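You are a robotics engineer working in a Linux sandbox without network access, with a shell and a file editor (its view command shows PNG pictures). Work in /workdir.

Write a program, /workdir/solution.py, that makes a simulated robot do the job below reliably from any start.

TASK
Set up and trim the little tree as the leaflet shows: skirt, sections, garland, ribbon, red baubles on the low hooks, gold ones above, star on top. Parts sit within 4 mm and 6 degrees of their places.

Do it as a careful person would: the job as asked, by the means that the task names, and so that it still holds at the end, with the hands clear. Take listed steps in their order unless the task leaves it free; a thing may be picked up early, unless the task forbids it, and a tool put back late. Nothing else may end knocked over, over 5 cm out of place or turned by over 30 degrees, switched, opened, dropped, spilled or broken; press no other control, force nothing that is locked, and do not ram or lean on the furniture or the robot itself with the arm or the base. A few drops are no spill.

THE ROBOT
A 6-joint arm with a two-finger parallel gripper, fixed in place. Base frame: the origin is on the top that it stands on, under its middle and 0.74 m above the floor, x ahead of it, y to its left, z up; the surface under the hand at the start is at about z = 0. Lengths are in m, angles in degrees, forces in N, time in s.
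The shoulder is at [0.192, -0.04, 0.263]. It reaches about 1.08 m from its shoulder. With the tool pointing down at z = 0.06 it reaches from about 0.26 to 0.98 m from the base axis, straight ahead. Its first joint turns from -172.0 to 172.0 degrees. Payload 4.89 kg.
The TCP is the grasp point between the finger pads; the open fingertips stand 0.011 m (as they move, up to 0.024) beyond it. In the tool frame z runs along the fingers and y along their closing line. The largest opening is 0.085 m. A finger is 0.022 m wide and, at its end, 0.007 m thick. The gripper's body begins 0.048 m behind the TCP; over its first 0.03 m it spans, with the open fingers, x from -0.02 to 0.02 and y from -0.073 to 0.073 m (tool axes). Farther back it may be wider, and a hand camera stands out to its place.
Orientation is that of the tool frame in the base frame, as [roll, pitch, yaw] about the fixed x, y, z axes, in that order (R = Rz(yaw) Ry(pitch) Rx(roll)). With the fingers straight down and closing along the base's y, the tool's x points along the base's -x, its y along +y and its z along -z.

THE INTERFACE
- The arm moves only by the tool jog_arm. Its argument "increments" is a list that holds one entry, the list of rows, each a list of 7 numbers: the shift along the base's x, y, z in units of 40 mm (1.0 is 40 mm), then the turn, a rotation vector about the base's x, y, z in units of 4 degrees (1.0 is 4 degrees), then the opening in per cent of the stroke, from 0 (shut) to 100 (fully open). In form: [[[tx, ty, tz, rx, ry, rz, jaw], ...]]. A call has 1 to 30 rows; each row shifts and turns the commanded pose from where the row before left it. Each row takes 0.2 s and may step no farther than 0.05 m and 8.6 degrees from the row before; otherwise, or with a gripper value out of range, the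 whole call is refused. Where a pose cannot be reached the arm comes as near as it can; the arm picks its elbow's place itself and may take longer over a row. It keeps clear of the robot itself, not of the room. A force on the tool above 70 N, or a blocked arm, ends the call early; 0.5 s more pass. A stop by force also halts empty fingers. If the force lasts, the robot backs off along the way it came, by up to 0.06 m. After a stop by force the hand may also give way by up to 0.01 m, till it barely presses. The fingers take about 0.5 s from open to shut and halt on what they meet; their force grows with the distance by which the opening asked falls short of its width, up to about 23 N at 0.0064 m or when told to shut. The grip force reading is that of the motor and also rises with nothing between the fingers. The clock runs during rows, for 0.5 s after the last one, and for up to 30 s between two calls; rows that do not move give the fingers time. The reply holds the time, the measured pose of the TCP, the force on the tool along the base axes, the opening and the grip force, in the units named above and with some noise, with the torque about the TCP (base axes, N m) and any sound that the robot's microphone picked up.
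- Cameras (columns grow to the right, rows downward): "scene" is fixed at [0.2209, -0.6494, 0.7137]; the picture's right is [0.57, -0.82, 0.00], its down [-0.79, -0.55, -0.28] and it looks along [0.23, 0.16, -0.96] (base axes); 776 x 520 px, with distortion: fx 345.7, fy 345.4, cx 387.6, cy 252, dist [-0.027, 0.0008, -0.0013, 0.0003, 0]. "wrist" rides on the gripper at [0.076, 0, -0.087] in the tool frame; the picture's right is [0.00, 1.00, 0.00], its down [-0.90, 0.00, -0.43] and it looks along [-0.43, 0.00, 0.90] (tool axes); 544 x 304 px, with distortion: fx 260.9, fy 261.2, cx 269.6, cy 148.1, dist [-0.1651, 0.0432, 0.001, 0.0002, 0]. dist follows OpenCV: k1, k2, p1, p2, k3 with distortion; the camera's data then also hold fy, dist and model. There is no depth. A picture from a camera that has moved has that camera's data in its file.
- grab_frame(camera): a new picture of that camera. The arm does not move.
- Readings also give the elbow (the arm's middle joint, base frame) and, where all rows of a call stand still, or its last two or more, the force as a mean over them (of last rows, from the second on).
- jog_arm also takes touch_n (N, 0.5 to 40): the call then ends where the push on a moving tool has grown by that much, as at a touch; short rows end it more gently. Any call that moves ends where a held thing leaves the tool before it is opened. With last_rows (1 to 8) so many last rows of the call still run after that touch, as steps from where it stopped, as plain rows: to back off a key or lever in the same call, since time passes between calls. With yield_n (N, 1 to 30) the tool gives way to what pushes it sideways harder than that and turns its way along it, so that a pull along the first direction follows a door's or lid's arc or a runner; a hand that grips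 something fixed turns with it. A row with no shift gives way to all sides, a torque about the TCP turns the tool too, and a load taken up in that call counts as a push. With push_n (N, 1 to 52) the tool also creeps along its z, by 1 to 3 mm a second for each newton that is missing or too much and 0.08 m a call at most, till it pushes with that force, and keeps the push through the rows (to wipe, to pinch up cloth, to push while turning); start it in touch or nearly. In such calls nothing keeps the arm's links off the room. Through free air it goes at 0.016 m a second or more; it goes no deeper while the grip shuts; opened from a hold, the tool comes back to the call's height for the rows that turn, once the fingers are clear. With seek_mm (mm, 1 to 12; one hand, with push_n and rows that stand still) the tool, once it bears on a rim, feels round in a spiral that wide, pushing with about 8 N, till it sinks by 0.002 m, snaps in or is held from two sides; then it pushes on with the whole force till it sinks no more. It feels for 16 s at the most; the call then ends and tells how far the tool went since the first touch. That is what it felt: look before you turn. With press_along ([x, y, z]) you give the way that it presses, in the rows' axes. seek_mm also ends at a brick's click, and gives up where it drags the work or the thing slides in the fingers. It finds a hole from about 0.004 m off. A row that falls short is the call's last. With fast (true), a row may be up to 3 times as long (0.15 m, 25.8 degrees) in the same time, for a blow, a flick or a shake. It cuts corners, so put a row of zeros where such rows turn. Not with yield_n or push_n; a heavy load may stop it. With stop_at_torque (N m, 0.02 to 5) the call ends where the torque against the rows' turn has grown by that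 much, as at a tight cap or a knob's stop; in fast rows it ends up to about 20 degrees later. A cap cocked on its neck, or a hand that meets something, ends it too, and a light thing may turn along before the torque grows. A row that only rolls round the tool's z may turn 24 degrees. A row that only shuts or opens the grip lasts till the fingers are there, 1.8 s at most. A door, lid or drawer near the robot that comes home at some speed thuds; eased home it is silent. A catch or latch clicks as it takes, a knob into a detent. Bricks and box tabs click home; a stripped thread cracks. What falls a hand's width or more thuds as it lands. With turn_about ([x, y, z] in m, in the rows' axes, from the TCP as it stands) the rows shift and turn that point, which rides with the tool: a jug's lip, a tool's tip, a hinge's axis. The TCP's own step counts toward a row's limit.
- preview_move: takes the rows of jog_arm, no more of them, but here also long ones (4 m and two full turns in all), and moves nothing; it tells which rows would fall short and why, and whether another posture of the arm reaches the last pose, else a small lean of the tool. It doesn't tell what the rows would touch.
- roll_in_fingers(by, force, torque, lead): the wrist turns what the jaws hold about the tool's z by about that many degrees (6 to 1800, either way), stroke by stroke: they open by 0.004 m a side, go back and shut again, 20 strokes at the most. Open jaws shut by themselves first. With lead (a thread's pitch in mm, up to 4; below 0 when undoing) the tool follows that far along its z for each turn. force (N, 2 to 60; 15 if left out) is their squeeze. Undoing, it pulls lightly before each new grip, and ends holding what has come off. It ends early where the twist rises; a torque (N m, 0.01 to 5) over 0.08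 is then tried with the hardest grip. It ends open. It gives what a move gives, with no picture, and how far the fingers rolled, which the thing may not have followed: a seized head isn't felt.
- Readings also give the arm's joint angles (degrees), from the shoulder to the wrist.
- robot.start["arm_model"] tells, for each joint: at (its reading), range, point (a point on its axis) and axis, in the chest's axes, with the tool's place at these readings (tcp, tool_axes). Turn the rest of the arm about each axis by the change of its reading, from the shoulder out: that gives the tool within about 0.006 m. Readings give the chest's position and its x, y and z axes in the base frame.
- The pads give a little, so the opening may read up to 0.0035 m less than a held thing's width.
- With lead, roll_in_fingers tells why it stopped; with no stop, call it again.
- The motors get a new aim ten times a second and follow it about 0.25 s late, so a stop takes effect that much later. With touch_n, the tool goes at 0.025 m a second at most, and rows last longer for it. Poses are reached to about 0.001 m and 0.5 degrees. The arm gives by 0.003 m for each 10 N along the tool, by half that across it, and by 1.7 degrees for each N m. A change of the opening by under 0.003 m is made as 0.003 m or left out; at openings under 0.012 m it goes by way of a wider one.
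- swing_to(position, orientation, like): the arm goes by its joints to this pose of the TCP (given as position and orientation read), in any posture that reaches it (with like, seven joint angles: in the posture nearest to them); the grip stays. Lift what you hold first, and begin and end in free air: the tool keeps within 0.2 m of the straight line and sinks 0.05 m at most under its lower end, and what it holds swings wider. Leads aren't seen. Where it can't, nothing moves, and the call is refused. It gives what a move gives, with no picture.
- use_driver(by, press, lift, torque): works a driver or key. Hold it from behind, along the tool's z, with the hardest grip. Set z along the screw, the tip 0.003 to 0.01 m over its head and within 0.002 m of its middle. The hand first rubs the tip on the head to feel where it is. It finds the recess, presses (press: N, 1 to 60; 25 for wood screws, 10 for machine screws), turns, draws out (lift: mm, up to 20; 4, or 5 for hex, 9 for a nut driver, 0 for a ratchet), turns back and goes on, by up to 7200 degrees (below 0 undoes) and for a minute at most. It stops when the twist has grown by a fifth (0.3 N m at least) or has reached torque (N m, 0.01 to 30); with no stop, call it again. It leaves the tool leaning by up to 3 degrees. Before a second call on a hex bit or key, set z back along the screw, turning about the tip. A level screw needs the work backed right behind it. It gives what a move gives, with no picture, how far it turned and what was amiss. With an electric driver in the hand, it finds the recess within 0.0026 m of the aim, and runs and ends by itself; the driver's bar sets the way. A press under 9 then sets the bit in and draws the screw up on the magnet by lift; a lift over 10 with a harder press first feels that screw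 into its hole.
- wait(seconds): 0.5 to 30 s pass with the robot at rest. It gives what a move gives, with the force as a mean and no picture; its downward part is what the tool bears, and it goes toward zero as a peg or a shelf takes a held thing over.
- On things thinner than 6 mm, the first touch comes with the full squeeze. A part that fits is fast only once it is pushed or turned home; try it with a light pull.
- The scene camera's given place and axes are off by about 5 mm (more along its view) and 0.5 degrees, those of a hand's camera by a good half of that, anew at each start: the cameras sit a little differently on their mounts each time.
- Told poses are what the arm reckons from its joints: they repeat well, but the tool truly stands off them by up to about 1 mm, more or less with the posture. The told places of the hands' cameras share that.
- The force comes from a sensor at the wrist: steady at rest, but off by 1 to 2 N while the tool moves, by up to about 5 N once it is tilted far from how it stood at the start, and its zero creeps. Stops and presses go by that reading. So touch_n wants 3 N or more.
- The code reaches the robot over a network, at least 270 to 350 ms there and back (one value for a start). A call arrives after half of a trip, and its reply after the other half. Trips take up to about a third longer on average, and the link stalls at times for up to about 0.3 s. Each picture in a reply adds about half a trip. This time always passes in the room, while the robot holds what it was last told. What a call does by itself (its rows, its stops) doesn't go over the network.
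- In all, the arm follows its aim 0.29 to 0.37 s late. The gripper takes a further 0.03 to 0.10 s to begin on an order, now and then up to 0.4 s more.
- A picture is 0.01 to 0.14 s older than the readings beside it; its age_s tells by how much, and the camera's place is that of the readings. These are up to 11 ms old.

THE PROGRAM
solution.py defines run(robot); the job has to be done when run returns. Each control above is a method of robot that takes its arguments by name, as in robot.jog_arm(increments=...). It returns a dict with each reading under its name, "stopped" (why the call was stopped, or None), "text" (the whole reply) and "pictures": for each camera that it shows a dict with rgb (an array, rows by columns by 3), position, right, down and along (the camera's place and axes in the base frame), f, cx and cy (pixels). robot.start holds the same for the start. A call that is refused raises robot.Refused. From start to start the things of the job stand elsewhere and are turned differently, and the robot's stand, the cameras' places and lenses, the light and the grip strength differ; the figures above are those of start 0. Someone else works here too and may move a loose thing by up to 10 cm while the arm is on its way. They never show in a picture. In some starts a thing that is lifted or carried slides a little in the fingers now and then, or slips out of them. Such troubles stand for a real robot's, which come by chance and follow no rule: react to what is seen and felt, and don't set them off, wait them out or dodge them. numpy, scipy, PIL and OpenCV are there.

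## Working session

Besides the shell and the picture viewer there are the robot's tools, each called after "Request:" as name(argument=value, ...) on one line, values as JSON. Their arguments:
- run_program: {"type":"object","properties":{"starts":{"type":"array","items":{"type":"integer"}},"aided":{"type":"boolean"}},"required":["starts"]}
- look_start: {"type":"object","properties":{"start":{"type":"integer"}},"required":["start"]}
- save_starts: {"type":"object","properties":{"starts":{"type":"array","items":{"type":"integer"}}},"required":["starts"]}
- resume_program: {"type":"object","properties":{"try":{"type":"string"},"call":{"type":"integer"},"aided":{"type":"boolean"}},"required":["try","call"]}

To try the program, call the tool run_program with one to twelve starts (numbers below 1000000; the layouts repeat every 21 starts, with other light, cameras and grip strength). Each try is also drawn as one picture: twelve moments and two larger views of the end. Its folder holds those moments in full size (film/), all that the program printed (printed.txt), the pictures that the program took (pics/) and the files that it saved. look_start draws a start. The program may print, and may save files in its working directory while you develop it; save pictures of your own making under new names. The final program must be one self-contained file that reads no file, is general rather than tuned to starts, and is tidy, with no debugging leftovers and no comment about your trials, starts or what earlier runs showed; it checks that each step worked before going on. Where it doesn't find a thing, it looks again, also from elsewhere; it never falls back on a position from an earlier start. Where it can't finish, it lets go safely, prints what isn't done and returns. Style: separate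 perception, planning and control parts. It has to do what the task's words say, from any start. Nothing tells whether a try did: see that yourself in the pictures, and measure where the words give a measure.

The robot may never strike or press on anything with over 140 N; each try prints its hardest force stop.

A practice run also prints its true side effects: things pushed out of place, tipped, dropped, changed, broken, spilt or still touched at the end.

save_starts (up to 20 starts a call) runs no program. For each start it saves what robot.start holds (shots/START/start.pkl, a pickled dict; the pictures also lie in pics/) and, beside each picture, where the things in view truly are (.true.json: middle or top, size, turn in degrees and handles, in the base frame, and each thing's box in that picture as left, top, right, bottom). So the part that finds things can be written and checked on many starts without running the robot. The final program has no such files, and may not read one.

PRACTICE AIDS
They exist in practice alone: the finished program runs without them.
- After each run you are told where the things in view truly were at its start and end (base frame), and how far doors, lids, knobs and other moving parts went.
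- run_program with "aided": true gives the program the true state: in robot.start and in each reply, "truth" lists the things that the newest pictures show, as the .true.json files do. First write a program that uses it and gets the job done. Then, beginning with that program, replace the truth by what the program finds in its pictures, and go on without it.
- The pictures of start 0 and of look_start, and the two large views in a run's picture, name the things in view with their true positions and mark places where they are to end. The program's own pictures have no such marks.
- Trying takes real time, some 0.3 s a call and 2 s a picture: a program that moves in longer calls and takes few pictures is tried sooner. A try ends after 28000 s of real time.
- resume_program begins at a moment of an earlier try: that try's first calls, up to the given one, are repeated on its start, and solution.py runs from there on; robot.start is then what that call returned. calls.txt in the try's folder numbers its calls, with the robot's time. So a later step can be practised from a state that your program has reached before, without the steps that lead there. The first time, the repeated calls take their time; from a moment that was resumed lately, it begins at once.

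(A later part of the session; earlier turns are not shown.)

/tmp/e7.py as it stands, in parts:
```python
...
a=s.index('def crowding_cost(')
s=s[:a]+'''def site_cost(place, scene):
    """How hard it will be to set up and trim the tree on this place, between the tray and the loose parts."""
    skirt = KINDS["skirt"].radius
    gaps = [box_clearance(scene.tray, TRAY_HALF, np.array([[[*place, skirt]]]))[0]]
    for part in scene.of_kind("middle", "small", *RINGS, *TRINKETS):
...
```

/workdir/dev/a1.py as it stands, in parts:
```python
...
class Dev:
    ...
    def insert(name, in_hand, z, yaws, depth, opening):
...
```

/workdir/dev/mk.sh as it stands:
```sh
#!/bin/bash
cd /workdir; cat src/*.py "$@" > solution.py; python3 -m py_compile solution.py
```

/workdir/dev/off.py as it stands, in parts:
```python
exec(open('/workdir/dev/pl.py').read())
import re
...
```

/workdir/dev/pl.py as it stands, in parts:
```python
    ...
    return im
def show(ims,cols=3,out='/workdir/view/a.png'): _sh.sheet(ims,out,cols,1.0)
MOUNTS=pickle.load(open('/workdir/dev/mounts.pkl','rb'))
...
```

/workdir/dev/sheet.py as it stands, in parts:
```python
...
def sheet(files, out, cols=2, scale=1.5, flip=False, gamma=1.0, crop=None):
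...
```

```bash
cd /workdir; grep -n "ring off\|MOVED\|PRINT\|NOTE\|fix garland\|fix ribbon\|mount\|fix tree" runs/069_start3019/log.txt | cut -c1-170
```

```text
10:     fix garland OK 0.69/229 [ 0.2152 -0.6466 -0.    ] yaw -0.0 tilt 0.0 err -5 2 -0 y-0 tilt 0/0 
11:     fix ribbon OK 0.37/200 [ 0.3002 -0.0389  0.    ] yaw -0.0 tilt 0.0 err -2 4 0 y-0 tilt 0/0 
21:mount [ 0.0021 -0.0006  0.0029] [-0.1594 -0.2906 -0.6191] share 0.82 err -1 2 0 y0 tilt 0/0
26:     fix garland OK 0.93/229 [ 0.2182 -0.6483 -0.    ] yaw -0.0 tilt 0.0 err -2 1 -0 y-0 tilt 0/0 
27:     fix ribbon OK 0.48/200 [ 0.2997 -0.0425 -0.    ] yaw -0.0 tilt 0.0 err -2 1 -0 y-0 tilt 0/0 
42:NOTE TEST DROP skirt 0
44:PRINT Trouble: the skirt was dropped by the test.
70:NOTE slip at [ 0.3791 -0.8628  0.1927] from [ 0.3903 -0.9002 -0.    ]
71:PRINT Trouble: the large section slipped out of the fingers.
75:     fix tree OK 0.68/240 [ 0.3521 -0.4712  0.    ] yaw -0.0 tilt 0.0  
95:NOTE TEST DROP large 0
97:PRINT Trouble: the large section was dropped by the test.
101:     fix tree OK 0.36/240 [ 0.3521 -0.4716  0.    ] yaw -0.0 tilt 0.0  
113:     fix garland OK 0.76/82 [ 0.2191 -0.6474 -0.    ] yaw -0.0 tilt 0.0 err -1 2 -0 y0 tilt 0/0 
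116:     fix garland OK 0.62/76 [ 0.2198 -0.6479 -0.    ] yaw -0.0 tilt 0.0 err -0 1 -0 y-0 tilt 0/0 
121:     fix garland OK 0.57/62 [ 0.219  -0.6477  0.0196] yaw 0.3 tilt 0.5 err 0 1 -0 y-0 tilt 0/0 change [-0.3  0.9  0.1] [0.1 0.1 0.5]
123:     fix garland OK 0.56/62 [ 0.3517 -0.4723  0.18  ] yaw 75.3 tilt 1.0 err -0 3 -1 y-0 tilt 1/1 change [ 0.8 -0.1 -0.3] [-0.4 -0.4 -0. ]
127:     fix garland OK 0.68/166 [ 0.3498 -0.4744  0.104 ] yaw 74.8 tilt 1.5 err -1 0 -1 y-0 tilt 2/1 
128:   ring off [-1.2 -1.7  0. ]
129:NOTE push garland 2.1
134:     fix garland OK 0.70/162 [ 0.3505 -0.4731  0.1043] yaw 74.8 tilt 0.8 err -1 1 -1 y-0 tilt 1/0 
135:   ring off [-0.5 -0.3  0. ]
149:NOTE TEST DROP middle 0
151:PRINT Trouble: the middle section was dropped by the test.
155:     fix tree OK 0.49/231 [ 0.3524 -0.4715  0.    ] yaw -0.0 tilt 0.0  
167:     fix ribbon OK 0.38/89 [ 0.3006 -0.0412 -0.    ] yaw -0.0 tilt 0.0 err -1 2 -0 y-0 tilt 0/0 
170:     fix ribbon OK 0.46/94 [ 0.2998 -0.0424  0.    ] yaw -0.0 tilt 0.0 err -2 1 0 y-0 tilt 0/0 
175:     fix ribbon OK 0.37/65 [ 0.3003 -0.0419  0.0223] yaw -0.6 tilt 1.4 err -1 -0 0 y0 tilt 1/1 change [-0.   1.5  1.4] [ 0.8  1.  -0.7]
177:     fix ribbon OK 0.40/66 [ 0.3505 -0.4728  0.2484] yaw 0.1 tilt 0.1 err -0 0 0 y0 tilt 0/1 change [-0.4 -0.2 -0.4] [-0.2  0.2  0.3]
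181:     fix ribbon OK 0.48/175 [ 0.3524 -0.4716  0.1763] yaw 0.1 tilt 1.3 err 0 1 1 y-0 tilt 1/1 
182:   ring off [1.3 1.3 0. ]
183:NOTE push ribbon 1.8
188:     fix ribbon OK 0.49/174 [ 0.352  -0.4724  0.1769] yaw 0.1 tilt 1.6 err -0 2 2 y0 tilt 2/1 
189:   ring off [0.8 0.5 0. ]
203:NOTE TEST DROP small 0
205:PRINT Trouble: the small section was dropped by the test.
209:     fix tree OK 0.36/240 [ 0.3522 -0.4714  0.    ] yaw -0.0 tilt 0.0  
236:NOTE TEST DROP star 0
238:PRINT Trouble: the star was dropped by the test.
241:   !! MOVED p085_star_build_check_tree small tree section [-1.  0.  0.  3.] 0
242:   !! MOVED p085_star_build_check_tree middle tree section [ -1.   0.   0. -11.] 0
243:   !! MOVED p085_star_build_check_tree wired ribbon hoop [ -1.   0.   0. -10.] 1
245:     fix tree OK 0.34/240 [ 0.3518 -0.4722  0.    ] yaw -0.0 tilt 0.0  
253:NOTE push star 27.6
257:   !! MOVED p089_star_align_hooks_measure_hooks small tree section [0. 0. 0. 9.] 0
258:   !! MOVED p089_star_align_hooks_measure_hooks middle tree section [ 0.  1.  0. 15.] 0
259:   !! MOVED p089_star_align_hooks_measure_hooks wired ribbon hoop [ 0.  0.  0. 15.] 1
294:NOTE shift star
302:   !! MOVED p112_star_take_gauge large tree section [-4. -3.  1.  0.] 5
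303:   !! MOVED p112_star_take_gauge small tree section [-13. -10.   1.   0.] 5
304:   !! MOVED p112_star_take_gauge wired bead garland [-6. -4.  1.  0.] 6
305:   !! MOVED p112_star_take_gauge middle tree section [-8. -7.  1.  0.] 5
306:   !! MOVED p112_star_take_gauge wired ribbon hoop [-9. -7.  2.  0.] 5
309:   !! MOVED p113_star_bring_gauge large tree section [ 4.  4. -1.  1.] 0
310:   !! MOVED p113_star_bring_gauge small tree section [14. 10. -1.  1.] 0
311:   !! MOVED p113_star_bring_gauge wired bead garland [ 3.  3. -1.  1.] 1
312:   !! MOVED p113_star_bring_gauge middle tree section [ 8.  6. -1.  1.] 0
313:   !! MOVED p113_star_bring_gauge wired ribbon hoop [ 7.  6. -2.  1.] 1
325:PRINT Trouble: the hand met something on its way to the star.
329:     fix tree OK 0.36/240 [ 0.3516 -0.4723  0.    ] yaw -0.0 tilt 0.0  
343:PRINT Trouble: the hand met something on its way to the star.
347:     fix tree OK 0.36/240 [ 0.3515 -0.472   0.    ] yaw -0.0 tilt 0.0  
373:PRINT Not in place: red bauble 1, red bauble 2, red bauble 3, red bauble 4, gold bauble 1, gold bauble 2, gold bauble 3, gold bauble 4.
```

```bash
cd /workdir; dev/mk.sh; rm -rf /tmp/src_070; cp -r src /tmp/src_070; awk 'length>130' solution.py | wc -l; python3 -m pyflakes solution.py 2>&1 | head; tail -12 solution.py
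```

```text
0
python3.13: No module named pyflakes
            self.push(wire, direction, radius * np.radians(abs(off)))


def run(robot):
    job = Job(robot)
    try:
        job.build()
    except Failure as trouble:
        print(f"Giving up: {trouble}.")
    job.stand_back()
    undone = [part.name for part in job.scene.parts.values() if not part.fitted]
    print("Not in place: " + ", ".join(undone) + "." if undone else "The tree is set up and trimmed.")
```

Request:
run_program(starts=[3024,3025,3026,3027,3028,3029,3030,3031,3032,3033,3034,3035])

```text
start 3024: the program ran to its end; ended at 1141 s after 503 calls; force stops 0; side effects: none; picture: runs/070_start3024/film.png
truly, at the start (base frame, m): little tree stand middle [0.369, -0.496, 0.047], turned 82.0 degrees; mini red bauble middle [0.247, -0.433, 0.034], turned 110.0 degrees; mini red bauble middle [0.232, -0.39, 0.034], turned 110.0 degrees; large tree section middle [0.298, -0.888, 0.047], turned 93.0 degrees; mini red bauble middle [0.216, -0.346, 0.034], turned 110.0 degrees; mini red bauble middle [0.2, -0.303, 0.034], turned 110.0 degrees; small tree section middle [0.47, -0.042, 0.05], turned 102.0 degrees; mini gold bauble middle [0.204, -0.449, 0.034], turned 110.0 degrees; mini gold bauble middle [0.188, -0.405, 0.034], turned 110.0 degrees; wired bead garland middle [0.204, -0.636, 0.005], turned 84.0 degrees; mini gold bauble middle [0.173, -0.362, 0.034], turned 110.0 degrees; mini gold bauble middle [0.157, -0.319, 0.034], turned 110.0 degrees; middle tree section middle [0.419, -0.277, 0.044], turned 91.0 degrees; wired ribbon hoop middle [0.302, -0.06, 0.009], turned 53.0 degrees; star topper middle [0.161, -0.264, 0.049], turned 110.0 degrees; little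 tree skirt middle [0.388, -0.665, 0.022], turned 84.0 degrees
truly, at the end (base frame, m): mini red bauble middle [0.309, -0.392, 0.051], turned 30.0 degrees; large tree section middle [0.369, -0.496, 0.117], turned 120.0 degrees; mini red bauble middle [0.43, -0.6, 0.051], turned 30.0 degrees; mini red bauble middle [0.265, -0.557, 0.051], turned -60.0 degrees; small tree section middle [0.369, -0.495, 0.262], turned 99.0 degrees; mini gold bauble middle [0.287, -0.543, 0.125], turned 120.0 degrees; mini gold bauble middle [0.417, -0.578, 0.125], turned -149.0 degrees; wired bead garland middle [0.369, -0.496, 0.11], turned 114.0 degrees; mini gold bauble middle [0.321, -0.413, 0.125], turned -150.0 degrees; mini gold bauble middle [0.452, -0.448, 0.125], turned 120.0 degrees; middle tree section middle [0.369, -0.496, 0.188], turned 120.0 degrees; wired ribbon hoop middle [0.368, -0.497, 0.184], turned 133.0 degrees; star topper middle [0.369, -0.495, 0.333], turned 31.0 degrees; little tree skirt middle [0.369, -0.497, 0.023], turned 87.0 degrees
The tree is set up and trimmed.

start 3025: the program ran to its end; ended at 1191 s after 534 calls; force stops 0; side effects: none; picture: runs/070_start3025/film.png
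truly, at the start (base frame, m): little tree stand middle [0.313, -0.498, 0.047], turned 68.0 degrees; mini red bauble middle [0.255, -0.326, 0.034], turned 88.0 degrees; mini red bauble middle [0.257, -0.281, 0.034], turned 88.0 degrees; large tree section middle [0.304, -0.911, 0.047], turned 99.0 degrees; mini red bauble middle [0.259, -0.235, 0.034], turned 88.0 degrees; mini red bauble middle [0.26, -0.189, 0.034], turned 88.0 degrees; small tree section middle [0.456, -0.054, 0.05], turned 88.0 degrees; mini gold bauble middle [0.209, -0.325, 0.034], turned 88.0 degrees; mini gold bauble middle [0.211, -0.279, 0.034], turned 88.0 degrees; wired bead garland middle [0.231, -0.659, 0.005], turned 91.0 degrees; mini gold bauble middle [0.213, -0.233, 0.034], turned 88.0 degrees; mini gold bauble middle [0.214, -0.187, 0.034], turned 88.0 degrees; middle tree section middle [0.43, -0.266, 0.044], turned 90.0 degrees; wired ribbon hoop middle [0.293, -0.023, 0.009], turned 82.0 degrees; star topper middle [0.239, -0.138, 0.049], turned 88.0 degrees; little tree skirt middle [0.408, -0.669, 0.022], turned 91.0 degrees
truly, at the end (base frame, m): mini red bauble middle [0.221, -0.575, 0.051], turned -49.0 degrees; mini red bauble middle [0.236, -0.406, 0.051], turned -140.0 degrees; large tree section middle [0.314, -0.498, 0.117], turned 130.0 degrees; mini red bauble middle [0.391, -0.59, 0.051], turned 40.0 degrees; small tree section middle [0.313, -0.498, 0.262], turned 93.0 degrees; mini gold bauble middle [0.241, -0.559, 0.125], turned -50.0 degrees; mini gold bauble middle [0.375, -0.572, 0.125], turned -142.0 degrees; wired bead garland middle [0.313, -0.498, 0.109], turned -49.0 degrees; mini gold bauble middle [0.253, -0.425, 0.125], turned -140.0 degrees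; mini gold bauble middle [0.387, -0.437, 0.125], turned 130.0 degrees; middle tree section middle [0.314, -0.498, 0.188], turned 130.0 degrees; wired ribbon hoop middle [0.312, -0.498, 0.184], turned -131.0 degrees; star topper middle [0.313, -0.498, 0.333], turned 40.0 degrees; little tree skirt middle [0.313, -0.499, 0.023], turned 85.0 degrees; bauble holder middle [0.236, -0.233, 0.014], turned 88.0 degrees
Trouble: the ribbon slipped out of the fingers.
Trouble: the gold bauble 2 slipped out of the fingers.
The tree is set up and trimmed.

start 3026: the program ran to its end; ended at 1130 s after 501 calls; force stops 0; side effects: none; picture: runs/070_start3026/film.png
truly, at the start (base frame, m): little tree stand middle [0.313, -0.489, 0.047], turned 90.0 degrees; mini red bauble middle [0.213, -0.383, 0.034], turned 89.0 degrees; mini red bauble middle [0.214, -0.337, 0.034], turned 89.0 degrees; large tree section middle [0.304, -0.887, 0.047], turned 93.0 degrees; mini red bauble middle [0.215, -0.291, 0.034], turned 89.0 degrees; mini red bauble middle [0.216, -0.245, 0.034], turned 89.0 degrees; small tree section middle [0.474, -0.066, 0.05], turned 96.0 degrees; mini gold bauble middle [0.167, -0.382, 0.034], turned 89.0 degrees; mini gold bauble middle [0.168, -0.336, 0.034], turned 89.0 degrees; wired bead garland middle [0.205, -0.665, 0.005], turned 90.0 degrees; mini gold bauble middle [0.169, -0.29, 0.034], turned 89.0 degrees; mini gold bauble middle [0.17, -0.244, 0.034], turned 89.0 degrees; middle tree section middle [0.388, -0.286, 0.044], turned 82.0 degrees; wired ribbon hoop middle [0.225, -0.013, 0.009], turned 56.0 degrees; star topper middle [0.194, -0.195, 0.049], turned 89.0 degrees; little tree skirt middle [0.432,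 -0.662, 0.022], turned 97.0 degrees
truly, at the end (base frame, m): mini red bauble middle [0.253, -0.385, 0.051], turned 31.0 degrees; large tree section middle [0.313, -0.489, 0.117], turned 120.0 degrees; mini red bauble middle [0.209, -0.55, 0.051], turned -60.0 degrees; mini red bauble middle [0.374, -0.593, 0.051], turned 30.0 degrees; small tree section middle [0.313, -0.489, 0.262], turned 98.0 degrees; mini gold bauble middle [0.395, -0.442, 0.125], turned -60.0 degrees; mini gold bauble middle [0.265, -0.407, 0.125], turned -150.0 degrees; wired bead garland middle [0.314, -0.49, 0.109], turned -76.0 degrees; mini gold bauble middle [0.23, -0.537, 0.125], turned -59.0 degrees; mini gold bauble middle [0.361, -0.572, 0.125], turned 30.0 degrees; middle tree section middle [0.313, -0.489, 0.188], turned 120.0 degrees; wired ribbon hoop middle [0.314, -0.49, 0.184], turned -65.0 degrees; star topper middle [0.313, -0.49, 0.333], turned -62.0 degrees; little tree skirt middle [0.312, -0.49, 0.023], turned 99.0 degrees; bauble holder middle [0.192, -0.288, 0.014], turned 89.0 degrees
The tree is set up and trimmed.

start 3027: the program ran to its end; ended at 1186 s after 534 calls; force stops 0; side effects: none; picture: runs/070_start3027/film.png
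truly, at the start (base frame, m): little tree stand middle [0.28, -0.55, 0.047], turned 74.0 degrees; mini red bauble middle [0.259, -0.376, 0.034], turned 105.0 degrees; mini red bauble middle [0.247, -0.332, 0.034], turned 105.0 degrees; large tree section middle [0.307, -0.966, 0.047], turned 100.0 degrees; mini red bauble middle [0.235, -0.288, 0.034], turned 105.0 degrees; mini red bauble middle [0.224, -0.243, 0.034], turned 105.0 degrees; small tree section middle [0.465, -0.082, 0.05], turned 108.0 degrees; mini gold bauble middle [0.214, -0.388, 0.034], turned 105.0 degrees; mini gold bauble middle [0.203, -0.344, 0.034], turned 105.0 degrees; wired bead garland middle [0.21, -0.717, 0.005], turned 92.0 degrees; mini gold bauble middle [0.191, -0.299, 0.034], turned 105.0 degrees; mini gold bauble middle [0.179, -0.255, 0.034], turned 105.0 degrees; middle tree section middle [0.433, -0.319, 0.044], turned 91.0 degrees; wired ribbon hoop middle [0.296, -0.082, 0.009], turned 82.0 degrees; star topper middle [0.189, -0.201, 0.049], turned 105.0 degrees; little tree skirt middle [0.435, -0.725, 0.022], turned 90.0 degrees
truly, at the end (base frame, m): mini red bauble middle [0.438, -0.497, 0.051], turned 100.0 degrees; large tree section middle [0.32, -0.518, 0.117], turned 100.0 degrees; mini red bauble middle [0.201, -0.54, 0.051], turned -79.0 degrees; mini red bauble middle [0.298, -0.4, 0.051], turned -170.0 degrees; small tree section middle [0.319, -0.518, 0.262], turned 109.0 degrees; mini gold bauble middle [0.303, -0.424, 0.125], turned 11.0 degrees; mini gold bauble middle [0.226, -0.535, 0.125], turned -80.0 degrees; wired bead garland middle [0.32, -0.518, 0.11], turned 27.0 degrees; mini gold bauble middle [0.414, -0.501, 0.125], turned 100.0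 degrees; middle tree section middle [0.32, -0.518, 0.188], turned 100.0 degrees; wired ribbon hoop middle [0.32, -0.518, 0.184], turned -165.0 degrees; star topper middle [0.319, -0.518, 0.333], turned -80.0 degrees; little tree skirt middle [0.319, -0.518, 0.023], turned 85.0 degrees; bauble holder middle [0.212, -0.29, 0.014], turned 104.0 degrees
The tree is set up and trimmed.

start 3028: the program ran to its end; ended at 1081 s after 500 calls; force stops 0; side effects: none; picture: runs/070_start3028/film.png
truly, at the start (base frame, m): little tree stand middle [0.373, -0.485, 0.047], turned 88.0 degrees; mini red bauble middle [0.187, -0.36, 0.034], turned 68.0 degrees; mini red bauble middle [0.205, -0.317, 0.034], turned 68.0 degrees; large tree section middle [0.324, -0.923, 0.047], turned 113.0 degrees; mini red bauble middle [0.222, -0.275, 0.034], turned 68.0 degrees; mini red bauble middle [0.24, -0.232, 0.034], turned 68.0 degrees; small tree section middle [0.456, -0.065, 0.05], turned 93.0 degrees; mini gold bauble middle [0.145, -0.343, 0.034], turned 68.0 degrees; mini gold bauble middle [0.162, -0.3, 0.034], turned 68.0 degrees; wired bead garland middle [0.217, -0.652, 0.005], turned 93.0 degrees; mini gold bauble middle [0.18, -0.257, 0.034], turned 68.0 degrees; mini gold bauble middle [0.197, -0.215, 0.034], turned 68.0 degrees; middle tree section middle [0.432, -0.27, 0.044], turned 92.0 degrees; wired ribbon hoop middle [0.303, -0.048, 0.009], turned 94.0 degrees; star topper middle [0.237, -0.177, 0.049], turned 68.0 degrees; little tree skirt middle [0.421, -0.642, 0.022], turned 90.0 degrees
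truly, at the end (base frame, m): mini red bauble middle [0.486, -0.526, 0.051], turned 69.0 degrees; mini red bauble middle [0.333, -0.599, 0.051], turned -20.0 degrees; large tree section middle [0.373, -0.485, 0.117], turned 70.0 degrees; mini red bauble middle [0.413, -0.372, 0.051], turned 160.0 degrees; mini red bauble middle [0.26, -0.445, 0.051], turned -110.0 degrees; small tree section middle [0.373, -0.486, 0.262], turned 94.0 degrees; mini gold bauble middle [0.404, -0.395, 0.125], turned 163.0 degrees; mini gold bauble middle [0.463, -0.516, 0.125], turned 71.0 degrees; wired bead garland middle [0.371, -0.486, 0.11], turned -92.0 degrees; mini gold bauble middle [0.342, -0.575, 0.125], turned -19.0 degrees; mini gold bauble middle [0.282, -0.454, 0.125], turned -109.0 degrees; middle tree section middle [0.373, -0.485, 0.188], turned 71.0 degrees; wired ribbon hoop middle [0.373, -0.486, 0.184], turned -41.0 degrees; star topper middle [0.373, -0.486, 0.333], turned -19.0 degrees; little tree skirt middle [0.372, -0.484, 0.023], turned 83.0 degrees
The tree is set up and trimmed.

start 3029: the program ran to its end; ended at 1005 s after 473 calls; force stops 0; side effects: none; picture: runs/070_start3029/film.png
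truly, at the start (base frame, m): little tree stand middle [0.333, -0.499, 0.047], turned 120.0 degrees; mini red bauble middle [0.265, -0.37, 0.034], turned 98.0 degrees; mini red bauble middle [0.259, -0.324, 0.034], turned 98.0 degrees; large tree section middle [0.305, -0.907, 0.047], turned 74.0 degrees; mini red bauble middle [0.252, -0.279, 0.034], turned 98.0 degrees; mini red bauble middle [0.246, -0.233, 0.034], turned 98.0 degrees; small tree section middle [0.448, -0.071, 0.05], turned 92.0 degrees; mini gold bauble middle [0.219, -0.376, 0.034], turned 98.0 degrees; mini gold bauble middle [0.213, -0.33, 0.034], turned 98.0 degrees; wired bead garland middle [0.21, -0.665, 0.005], turned 90.0 degrees; mini gold bauble middle [0.207, -0.285, 0.034], turned 98.0 degrees; mini gold bauble middle [0.201, -0.239, 0.034], turned 98.0 degrees; middle tree section middle [0.432, -0.281, 0.044], turned 87.0 degrees; wired ribbon hoop middle [0.22, -0.042, 0.009], turned 98.0 degrees; star topper middle [0.217, -0.187, 0.049], turned 98.0 degrees; little tree skirt middle [0.435, -0.675, 0.022], turned 90.0 degrees
truly, at the end (base frame, m): mini red bauble middle [0.213, -0.497, 0.051], turned 88.0 degrees; mini red bauble middle [0.454, -0.5, 0.051], turned 90.0 degrees; large tree section middle [0.333, -0.499, 0.117], turned 89.0 degrees; mini red bauble middle [0.335, -0.379, 0.051], turned 179.0 degrees; mini red bauble middle [0.332, -0.62, 0.051], turned -1.0 degrees; small tree section middle [0.333, -0.499, 0.262], turned 85.0 degrees; mini gold bauble middle [0.333, -0.595, 0.125], turned 180.0 degrees; mini gold bauble middle [0.428, -0.5, 0.125], turned 90.0 degrees; wired bead garland middle [0.332, -0.498, 0.109], turned 105.0 degrees; mini gold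 bauble middle [0.238, -0.499, 0.125], turned -88.0 degrees; mini gold bauble middle [0.333, -0.404, 0.125], turned 180.0 degrees; middle tree section middle [0.333, -0.499, 0.188], turned 90.0 degrees; wired ribbon hoop middle [0.333, -0.498, 0.184], turned 28.0 degrees; star topper middle [0.333, -0.499, 0.333], turned -2.0 degrees; little tree skirt middle [0.332, -0.499, 0.023], turned 88.0 degrees
The tree is set up and trimmed.

start 3030: the program ran to its end; ended at 424 s after 173 calls; force stops 0; side effects: none; picture: runs/070_start3030/film.png
truly, at the start (base frame, m): little tree stand middle [0.376, -0.493, 0.047], turned 108.0 degrees; large tree section middle [0.278, -0.919, 0.047], turned 76.0 degrees; small tree section middle [0.461, -0.059, 0.05], turned 81.0 degrees; wired bead garland middle [0.207, -0.656, 0.005], turned 91.0 degrees; middle tree section middle [0.412, -0.275, 0.044], turned 95.0 degrees; wired ribbon hoop middle [0.239, -0.039, 0.009], turned 93.0 degrees; star topper middle [0.195, -0.249, 0.049], turned 83.0 degrees; little tree skirt middle [0.417, -0.667, 0.022], turned 86.0 degrees; bauble holder middle [0.182, -0.344, 0.014], turned 83.0 degrees
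truly, at the end (base frame, m): little tree stand middle [0.376, -0.493, 0.047], turned 108.0 degrees; large tree section middle [0.278, -0.919, 0.047], turned 76.0 degrees; small tree section middle [0.461, -0.059, 0.05], turned 81.0 degrees; mini gold bauble middle [0.148, -0.433, 0.034], turned 83.0 degrees; mini gold bauble middle [0.154, -0.387, 0.034], turned 83.0 degrees; wired bead garland middle [0.207, -0.656, 0.005], turned 91.0 degrees; middle tree section middle [0.412, -0.275, 0.044], turned 95.0 degrees; wired ribbon hoop middle [0.239, -0.039, 0.009], turned 93.0 degrees; little tree skirt middle [0.508, -0.562, 0.022], turned -167.0 degrees
Trouble: the skirt slipped out of the fingers.
Trouble: the fingers missed the skirt.
Trouble: the fingers missed the skirt.
Trouble: the fingers missed the skirt.
Trouble: the fingers missed the skirt.
Giving up: the same step keeps failing.
Not in place: skirt, large section, middle section, small section, garland, ribbon, red bauble 1, red bauble 2, red bauble 3, red bauble 4, gold bauble 1, gold bauble 2, gold bauble 3, gold bauble 4, star.

start 3031: the program ran to its end; ended at 1140 s after 529 calls; force stops 0; side effects: none; picture: runs/070_start3031/film.png
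truly, at the start (base frame, m): little tree stand middle [0.361, -0.493, 0.047], turned 69.0 degrees; mini red bauble middle [0.143, -0.383, 0.034], turned 74.0 degrees; mini red bauble middle [0.156, -0.339, 0.034], turned 74.0 degrees; large tree section middle [0.326, -0.925, 0.047], turned 82.0 degrees; mini red bauble middle [0.168, -0.295, 0.034], turned 74.0 degrees; mini red bauble middle [0.181, -0.251, 0.034], turned 74.0 degrees; small tree section middle [0.464, -0.044, 0.05], turned 97.0 degrees; mini gold bauble middle [0.099, -0.37, 0.034], turned 74.0 degrees; mini gold bauble middle [0.111, -0.326, 0.034], turned 74.0 degrees; wired bead garland middle [0.233, -0.674, 0.005], turned 79.0 degrees; mini gold bauble middle [0.124, -0.282, 0.034], turned 74.0 degrees; mini gold bauble middle [0.137, -0.238, 0.034], turned 74.0 degrees; middle tree section middle [0.429, -0.285, 0.044], turned 87.0 degrees; wired ribbon hoop middle [0.303, -0.014, 0.009], turned 86.0 degrees; star topper middle [0.173, -0.196, 0.049], turned 74.0 degrees; little tree skirt middle [0.444, -0.669, 0.022], turned 85.0 degrees
truly, at the end (base frame, m): mini red bauble middle [0.36, -0.373, 0.051], turned -179.0 degrees; mini red bauble middle [0.481, -0.493, 0.051], turned 90.0 degrees; large tree section middle [0.361, -0.493, 0.117], turned 90.0 degrees; mini red bauble middle [0.24, -0.494, 0.051], turned -90.0 degrees; mini red bauble middle [0.361, -0.614, 0.051], turned 0.0 degrees; small tree section middle [0.36, -0.493, 0.262], turned 85.0 degrees; mini gold bauble middle [0.361, -0.398, 0.125], turned 180.0 degrees; mini gold bauble middle [0.456, -0.494, 0.125], turned 90.0 degrees; wired bead garland middle [0.359, -0.493, 0.11], turned -87.0 degrees; mini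 gold bauble middle [0.265, -0.492, 0.125], turned -90.0 degrees; mini gold bauble middle [0.36, -0.589, 0.125], turned 0.0 degrees; middle tree section middle [0.361, -0.493, 0.188], turned 89.0 degrees; wired ribbon hoop middle [0.361, -0.493, 0.184], turned 24.0 degrees; star topper middle [0.361, -0.493, 0.333], turned 180.0 degrees; little tree skirt middle [0.362, -0.493, 0.023], turned 93.0 degrees
Trouble: the ribbon slipped out of the fingers.
The tree is set up and trimmed.

start 3032: the program ran to its end; ended at 1025 s after 474 calls; force stops 0; side effects: none; picture: runs/070_start3032/film.png
truly, at the start (base frame, m): little tree stand middle [0.303, -0.505, 0.047], turned 80.0 degrees; mini red bauble middle [0.139, -0.387, 0.034], turned 66.0 degrees; mini red bauble middle [0.157, -0.345, 0.034], turned 66.0 degrees; large tree section middle [0.355, -0.887, 0.047], turned 95.0 degrees; mini red bauble middle [0.176, -0.302, 0.034], turned 66.0 degrees; mini red bauble middle [0.194, -0.26, 0.034], turned 66.0 degrees; small tree section middle [0.465, -0.054, 0.05], turned 93.0 degrees; mini gold bauble middle [0.097, -0.368, 0.034], turned 66.0 degrees; mini gold bauble middle [0.115, -0.326, 0.034], turned 66.0 degrees; wired bead garland middle [0.21, -0.665, 0.005], turned 90.0 degrees; mini gold bauble middle [0.133, -0.284, 0.034], turned 66.0 degrees; mini gold bauble middle [0.152, -0.242, 0.034], turned 66.0 degrees; middle tree section middle [0.381, -0.27, 0.044], turned 88.0 degrees; wired ribbon hoop middle [0.28, -0.069, 0.009], turned 73.0 degrees; star topper middle [0.193, -0.205, 0.049], turned 66.0 degrees; little tree skirt middle [0.435, -0.675, 0.022], turned 90.0 degrees
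truly, at the end (base frame, m): mini red bauble middle [0.184, -0.526, 0.051], turned -80.0 degrees; mini red bauble middle [0.421, -0.483, 0.051], turned 100.0 degrees; large tree section middle [0.303, -0.505, 0.117], turned 100.0 degrees; mini red bauble middle [0.325, -0.623, 0.051], turned 10.0 degrees; mini red bauble middle [0.281, -0.386, 0.051], turned -170.0 degrees; small tree section middle [0.303, -0.505, 0.262], turned 94.0 degrees; mini gold bauble middle [0.32, -0.599, 0.125], turned 12.0 degrees; mini gold bauble middle [0.209, -0.522, 0.125], turned -80.0 degrees; wired bead garland middle [0.303, -0.505, 0.109], turned 100.0 degrees; mini gold bauble middle [0.285, -0.411, 0.125], turned -169.0 degrees; mini gold bauble middle [0.396, -0.488, 0.125], turned 100.0 degrees; middle tree section middle [0.303, -0.505, 0.188], turned 100.0 degrees; wired ribbon hoop middle [0.302, -0.504, 0.184], turned 156.0 degrees; star topper middle [0.302, -0.505, 0.333], turned 11.0 degrees; little tree skirt middle [0.303, -0.506, 0.023], turned 94.0 degrees
The tree is set up and trimmed.

start 3033: the program ran to its end; ended at 1246 s after 555 calls; force stops 0; side effects: none; picture: runs/070_start3033/film.png
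truly, at the start (base frame, m): little tree stand middle [0.292, -0.491, 0.047], turned 113.0 degrees; mini red bauble middle [0.21, -0.36, 0.034], turned 96.0 degrees; mini red bauble middle [0.206, -0.314, 0.034], turned 96.0 degrees; large tree section middle [0.297, -0.923, 0.047], turned 109.0 degrees; mini red bauble middle [0.201, -0.268, 0.034], turned 96.0 degrees; mini red bauble middle [0.196, -0.223, 0.034], turned 96.0 degrees; small tree section middle [0.449, -0.056, 0.05], turned 96.0 degrees; mini gold bauble middle [0.165, -0.365, 0.034], turned 96.0 degrees; mini gold bauble middle [0.16, -0.319, 0.034], turned 96.0 degrees; wired bead garland middle [0.222, -0.662, 0.005], turned 91.0 degrees; mini gold bauble middle [0.155, -0.273, 0.034], turned 96.0 degrees; mini gold bauble middle [0.15, -0.228, 0.034], turned 96.0 degrees; middle tree section middle [0.405, -0.272, 0.044], turned 86.0 degrees; wired ribbon hoop middle [0.187, -0.064, 0.009], turned 93.0 degrees; star topper middle [0.167, -0.175, 0.049], turned 96.0 degrees; little tree skirt middle [0.431, -0.671, 0.022], turned 89.0 degrees
truly, at the end (base frame, m): mini red bauble middle [0.356, -0.468, 0.051], turned 109.0 degrees; mini red bauble middle [0.284, -0.622, 0.051], turned 20.0 degrees; large tree section middle [0.243, -0.509, 0.117], turned 110.0 degrees; mini red bauble middle [0.129, -0.55, 0.051], turned -70.0 degrees; mini red bauble middle [0.202, -0.397, 0.051], turned -160.0 degrees; small tree section middle [0.243, -0.51, 0.262], turned 103.0 degrees; mini gold bauble middle [0.276, -0.599, 0.125], turned 20.0 degrees; mini gold bauble middle [0.153, -0.543, 0.125], turned -68.0 degrees; wired bead garland middle [0.241, -0.511, 0.11], turned 111.0 degrees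; mini gold bauble middle [0.332, -0.476, 0.125], turned 110.0 degrees; mini gold bauble middle [0.21, -0.42, 0.125], turned -160.0 degrees; middle tree section middle [0.243, -0.51, 0.188], turned 110.0 degrees; wired ribbon hoop middle [0.242, -0.509, 0.184], turned -22.0 degrees; star topper middle [0.243, -0.51, 0.333], turned 20.0 degrees; little tree skirt middle [0.241, -0.511, 0.023], turned 94.0 degrees
Trouble: the large section has shifted in the fingers.
The tree is set up and trimmed.

start 3034: the program ran to its end; ended at 1073 s after 467 calls; force stops 0; side effects: none; picture: runs/070_start3034/film.png
truly, at the start (base frame, m): little tree stand middle [0.292, -0.516, 0.047], turned 94.0 degrees; mini red bauble middle [0.248, -0.354, 0.034], turned 92.0 degrees; mini red bauble middle [0.247, -0.308, 0.034], turned 92.0 degrees; large tree section middle [0.309, -0.918, 0.047], turned 88.0 degrees; mini red bauble middle [0.245, -0.262, 0.034], turned 92.0 degrees; mini red bauble middle [0.244, -0.216, 0.034], turned 92.0 degrees; small tree section middle [0.451, -0.084, 0.05], turned 97.0 degrees; mini gold bauble middle [0.202, -0.355, 0.034], turned 92.0 degrees; mini gold bauble middle [0.201, -0.309, 0.034], turned 92.0 degrees; wired bead garland middle [0.25, -0.672, 0.005], turned 99.0 degrees; mini gold bauble middle [0.199, -0.263, 0.034], turned 92.0 degrees; mini gold bauble middle [0.198, -0.217, 0.034], turned 92.0 degrees; middle tree section middle [0.416, -0.302, 0.044], turned 84.0 degrees; wired ribbon hoop middle [0.296, -0.003, 0.009], turned 98.0 degrees; star topper middle [0.219, -0.166, 0.049], turned 92.0 degrees; little tree skirt middle [0.454, -0.669, 0.022], turned 96.0 degrees
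truly, at the end (base frame, m): mini red bauble middle [0.412, -0.517, 0.051], turned 89.0 degrees; mini red bauble middle [0.171, -0.514, 0.051], turned -90.0 degrees; large tree section middle [0.292, -0.516, 0.117], turned 89.0 degrees; mini red bauble middle [0.293, -0.395, 0.051], turned 179.0 degrees; mini red bauble middle [0.29, -0.636, 0.051], turned -1.0 degrees; small tree section middle [0.291, -0.516, 0.262], turned 97.0 degrees; mini gold bauble middle [0.196, -0.514, 0.125], turned -90.0 degrees; mini gold bauble middle [0.293, -0.42, 0.125], turned 180.0 degrees; wired bead garland middle [0.291, -0.514, 0.11], turned -8.0 degrees; mini gold bauble middle [0.386, -0.517, 0.125], turned 89.0 degrees; mini gold bauble middle [0.29, -0.611, 0.125], turned -1.0 degrees; middle tree section middle [0.291, -0.516, 0.188], turned 89.0 degrees; wired ribbon hoop middle [0.292, -0.516, 0.184], turned -25.0 degrees; star topper middle [0.292, -0.516, 0.333], turned 89.0 degrees; little tree skirt middle [0.29, -0.516, 0.023], turned 93.0 degrees
The tree is set up and trimmed.

start 3035: the program ran to its end; ended at 1044 s after 485 calls; force stops 0; side effects: none; picture: runs/070_start3035/film.png
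truly, at the start (base frame, m): little tree stand middle [0.367, -0.515, 0.047], turned 88.0 degrees; mini red bauble middle [0.245, -0.447, 0.034], turned 94.0 degrees; mini red bauble middle [0.242, -0.401, 0.034], turned 94.0 degrees; large tree section middle [0.306, -0.919, 0.047], turned 74.0 degrees; mini red bauble middle [0.239, -0.355, 0.034], turned 94.0 degrees; mini red bauble middle [0.236, -0.309, 0.034], turned 94.0 degrees; small tree section middle [0.467, -0.044, 0.05], turned 85.0 degrees; mini gold bauble middle [0.199, -0.45, 0.034], turned 94.0 degrees; mini gold bauble middle [0.196, -0.404, 0.034], turned 94.0 degrees; wired bead garland middle [0.197, -0.648, 0.005], turned 93.0 degrees; mini gold bauble middle [0.193, -0.358, 0.034], turned 94.0 degrees; mini gold bauble middle [0.19, -0.313, 0.034], turned 94.0 degrees; middle tree section middle [0.426, -0.292, 0.044], turned 85.0 degrees; wired ribbon hoop middle [0.252, -0.005, 0.009], turned 74.0 degrees; star topper middle [0.209, -0.261, 0.049], turned 94.0 degrees; little tree skirt middle [0.435, -0.675, 0.022], turned 90.0 degrees
truly, at the end (base frame, m): little tree stand middle [0.466, -0.502, 0.047], turned 90.0 degrees; mini red bauble middle [0.347, -0.481, 0.051], turned 79.0 degrees; mini red bauble middle [0.487, -0.384, 0.051], turned -10.0 degrees; large tree section middle [0.466, -0.502, 0.117], turned 80.0 degrees; mini red bauble middle [0.445, -0.621, 0.051], turned -10.0 degrees; mini red bauble middle [0.584, -0.523, 0.051], turned 81.0 degrees; small tree section middle [0.466, -0.502, 0.262], turned 88.0 degrees; mini gold bauble middle [0.372, -0.486, 0.125], turned -100.0 degrees; mini gold bauble middle [0.449, -0.596, 0.125], turned -9.0 degrees;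 wired bead garland middle [0.465, -0.5, 0.11], turned -113.0 degrees; mini gold bauble middle [0.56, -0.518, 0.125], turned 79.0 degrees; mini gold bauble middle [0.482, -0.408, 0.125], turned 171.0 degrees; middle tree section middle [0.466, -0.502, 0.188], turned 80.0 degrees; wired ribbon hoop middle [0.466, -0.501, 0.184], turned -127.0 degrees; star topper middle [0.465, -0.502, 0.333], turned 80.0 degrees; little tree skirt middle [0.465, -0.502, 0.023], turned 89.0 degrees
The tree is set up and trimmed.
```

View /workdir/runs/070_start3030/film.png

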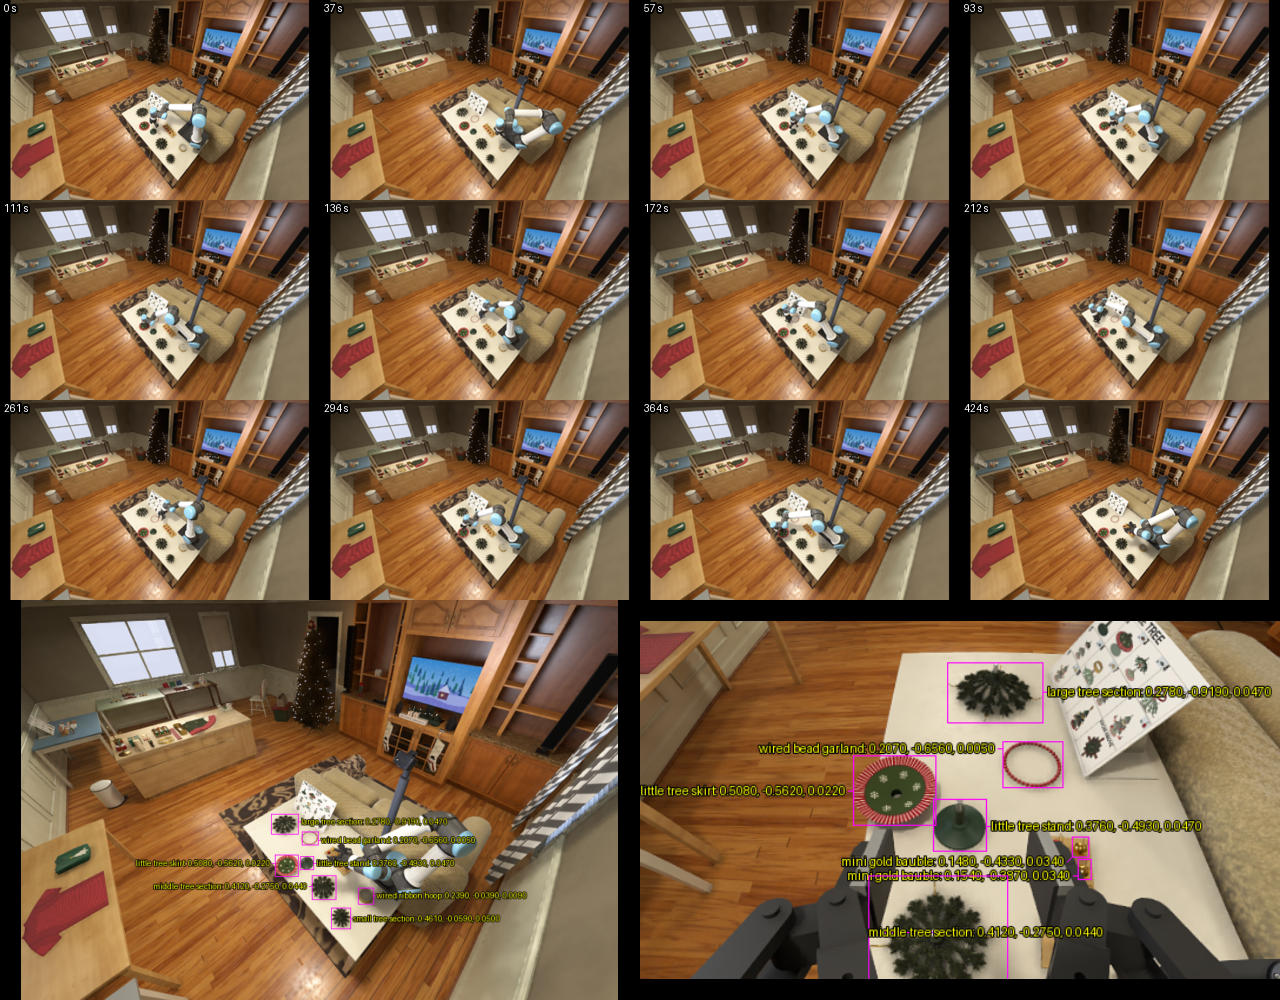

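```bash
cd /workdir; ls runs/070_start3030/pics | grep png | tr '\n' ' '; cat > /tmp/a.py <<'E'
import sys,glob,cv2
sys.path.insert(0,'/workdir/dev')
import sheet as _sh
fs=sorted(glob.glob('/workdir/runs/070_start3030/pics/*_wrist.png'))[13:29]
ims=[]
for f in fs:
    im=cv2.imread(f); cv2.putText(im,f.split('/')[-1],(4,14),0,0.5,(255,0,255),1); ims.append(im)
_sh.sheet(ims,'/workdir/view/a.png',4,0.9)
E
python3 /tmp/a.py
```

```text
000_scene.png 000_wrist.png 005_wrist.png 008_wrist.png 012_wrist.png 017_wrist.png 020_wrist.png 024_wrist.png 028_wrist.png 032_wrist.png 035_wrist.png 039_wrist.png 045_wrist.png 052_wrist.png 061_wrist.png 065_wrist.png 069_wrist.png 072_wrist.png 077_wrist.png 081_wrist.png 084_wrist.png 087_wrist.png 092_wrist.png 095_wrist.png 099_wrist.png 103_wrist.png 109_wrist.png 120_wrist.png 123_wrist.png 127_wrist.png 130_wrist.png 133_wrist.png 138_wrist.png 148_wrist.png 151_wrist.png 155_wrist.png 158_wrist.png 161_wrist.png 166_wrist.png 176_wrist.png 179_wrist.png 183_wrist.png 186_wrist.png 189_wrist.png 193_wrist.png 203_wrist.png 
```

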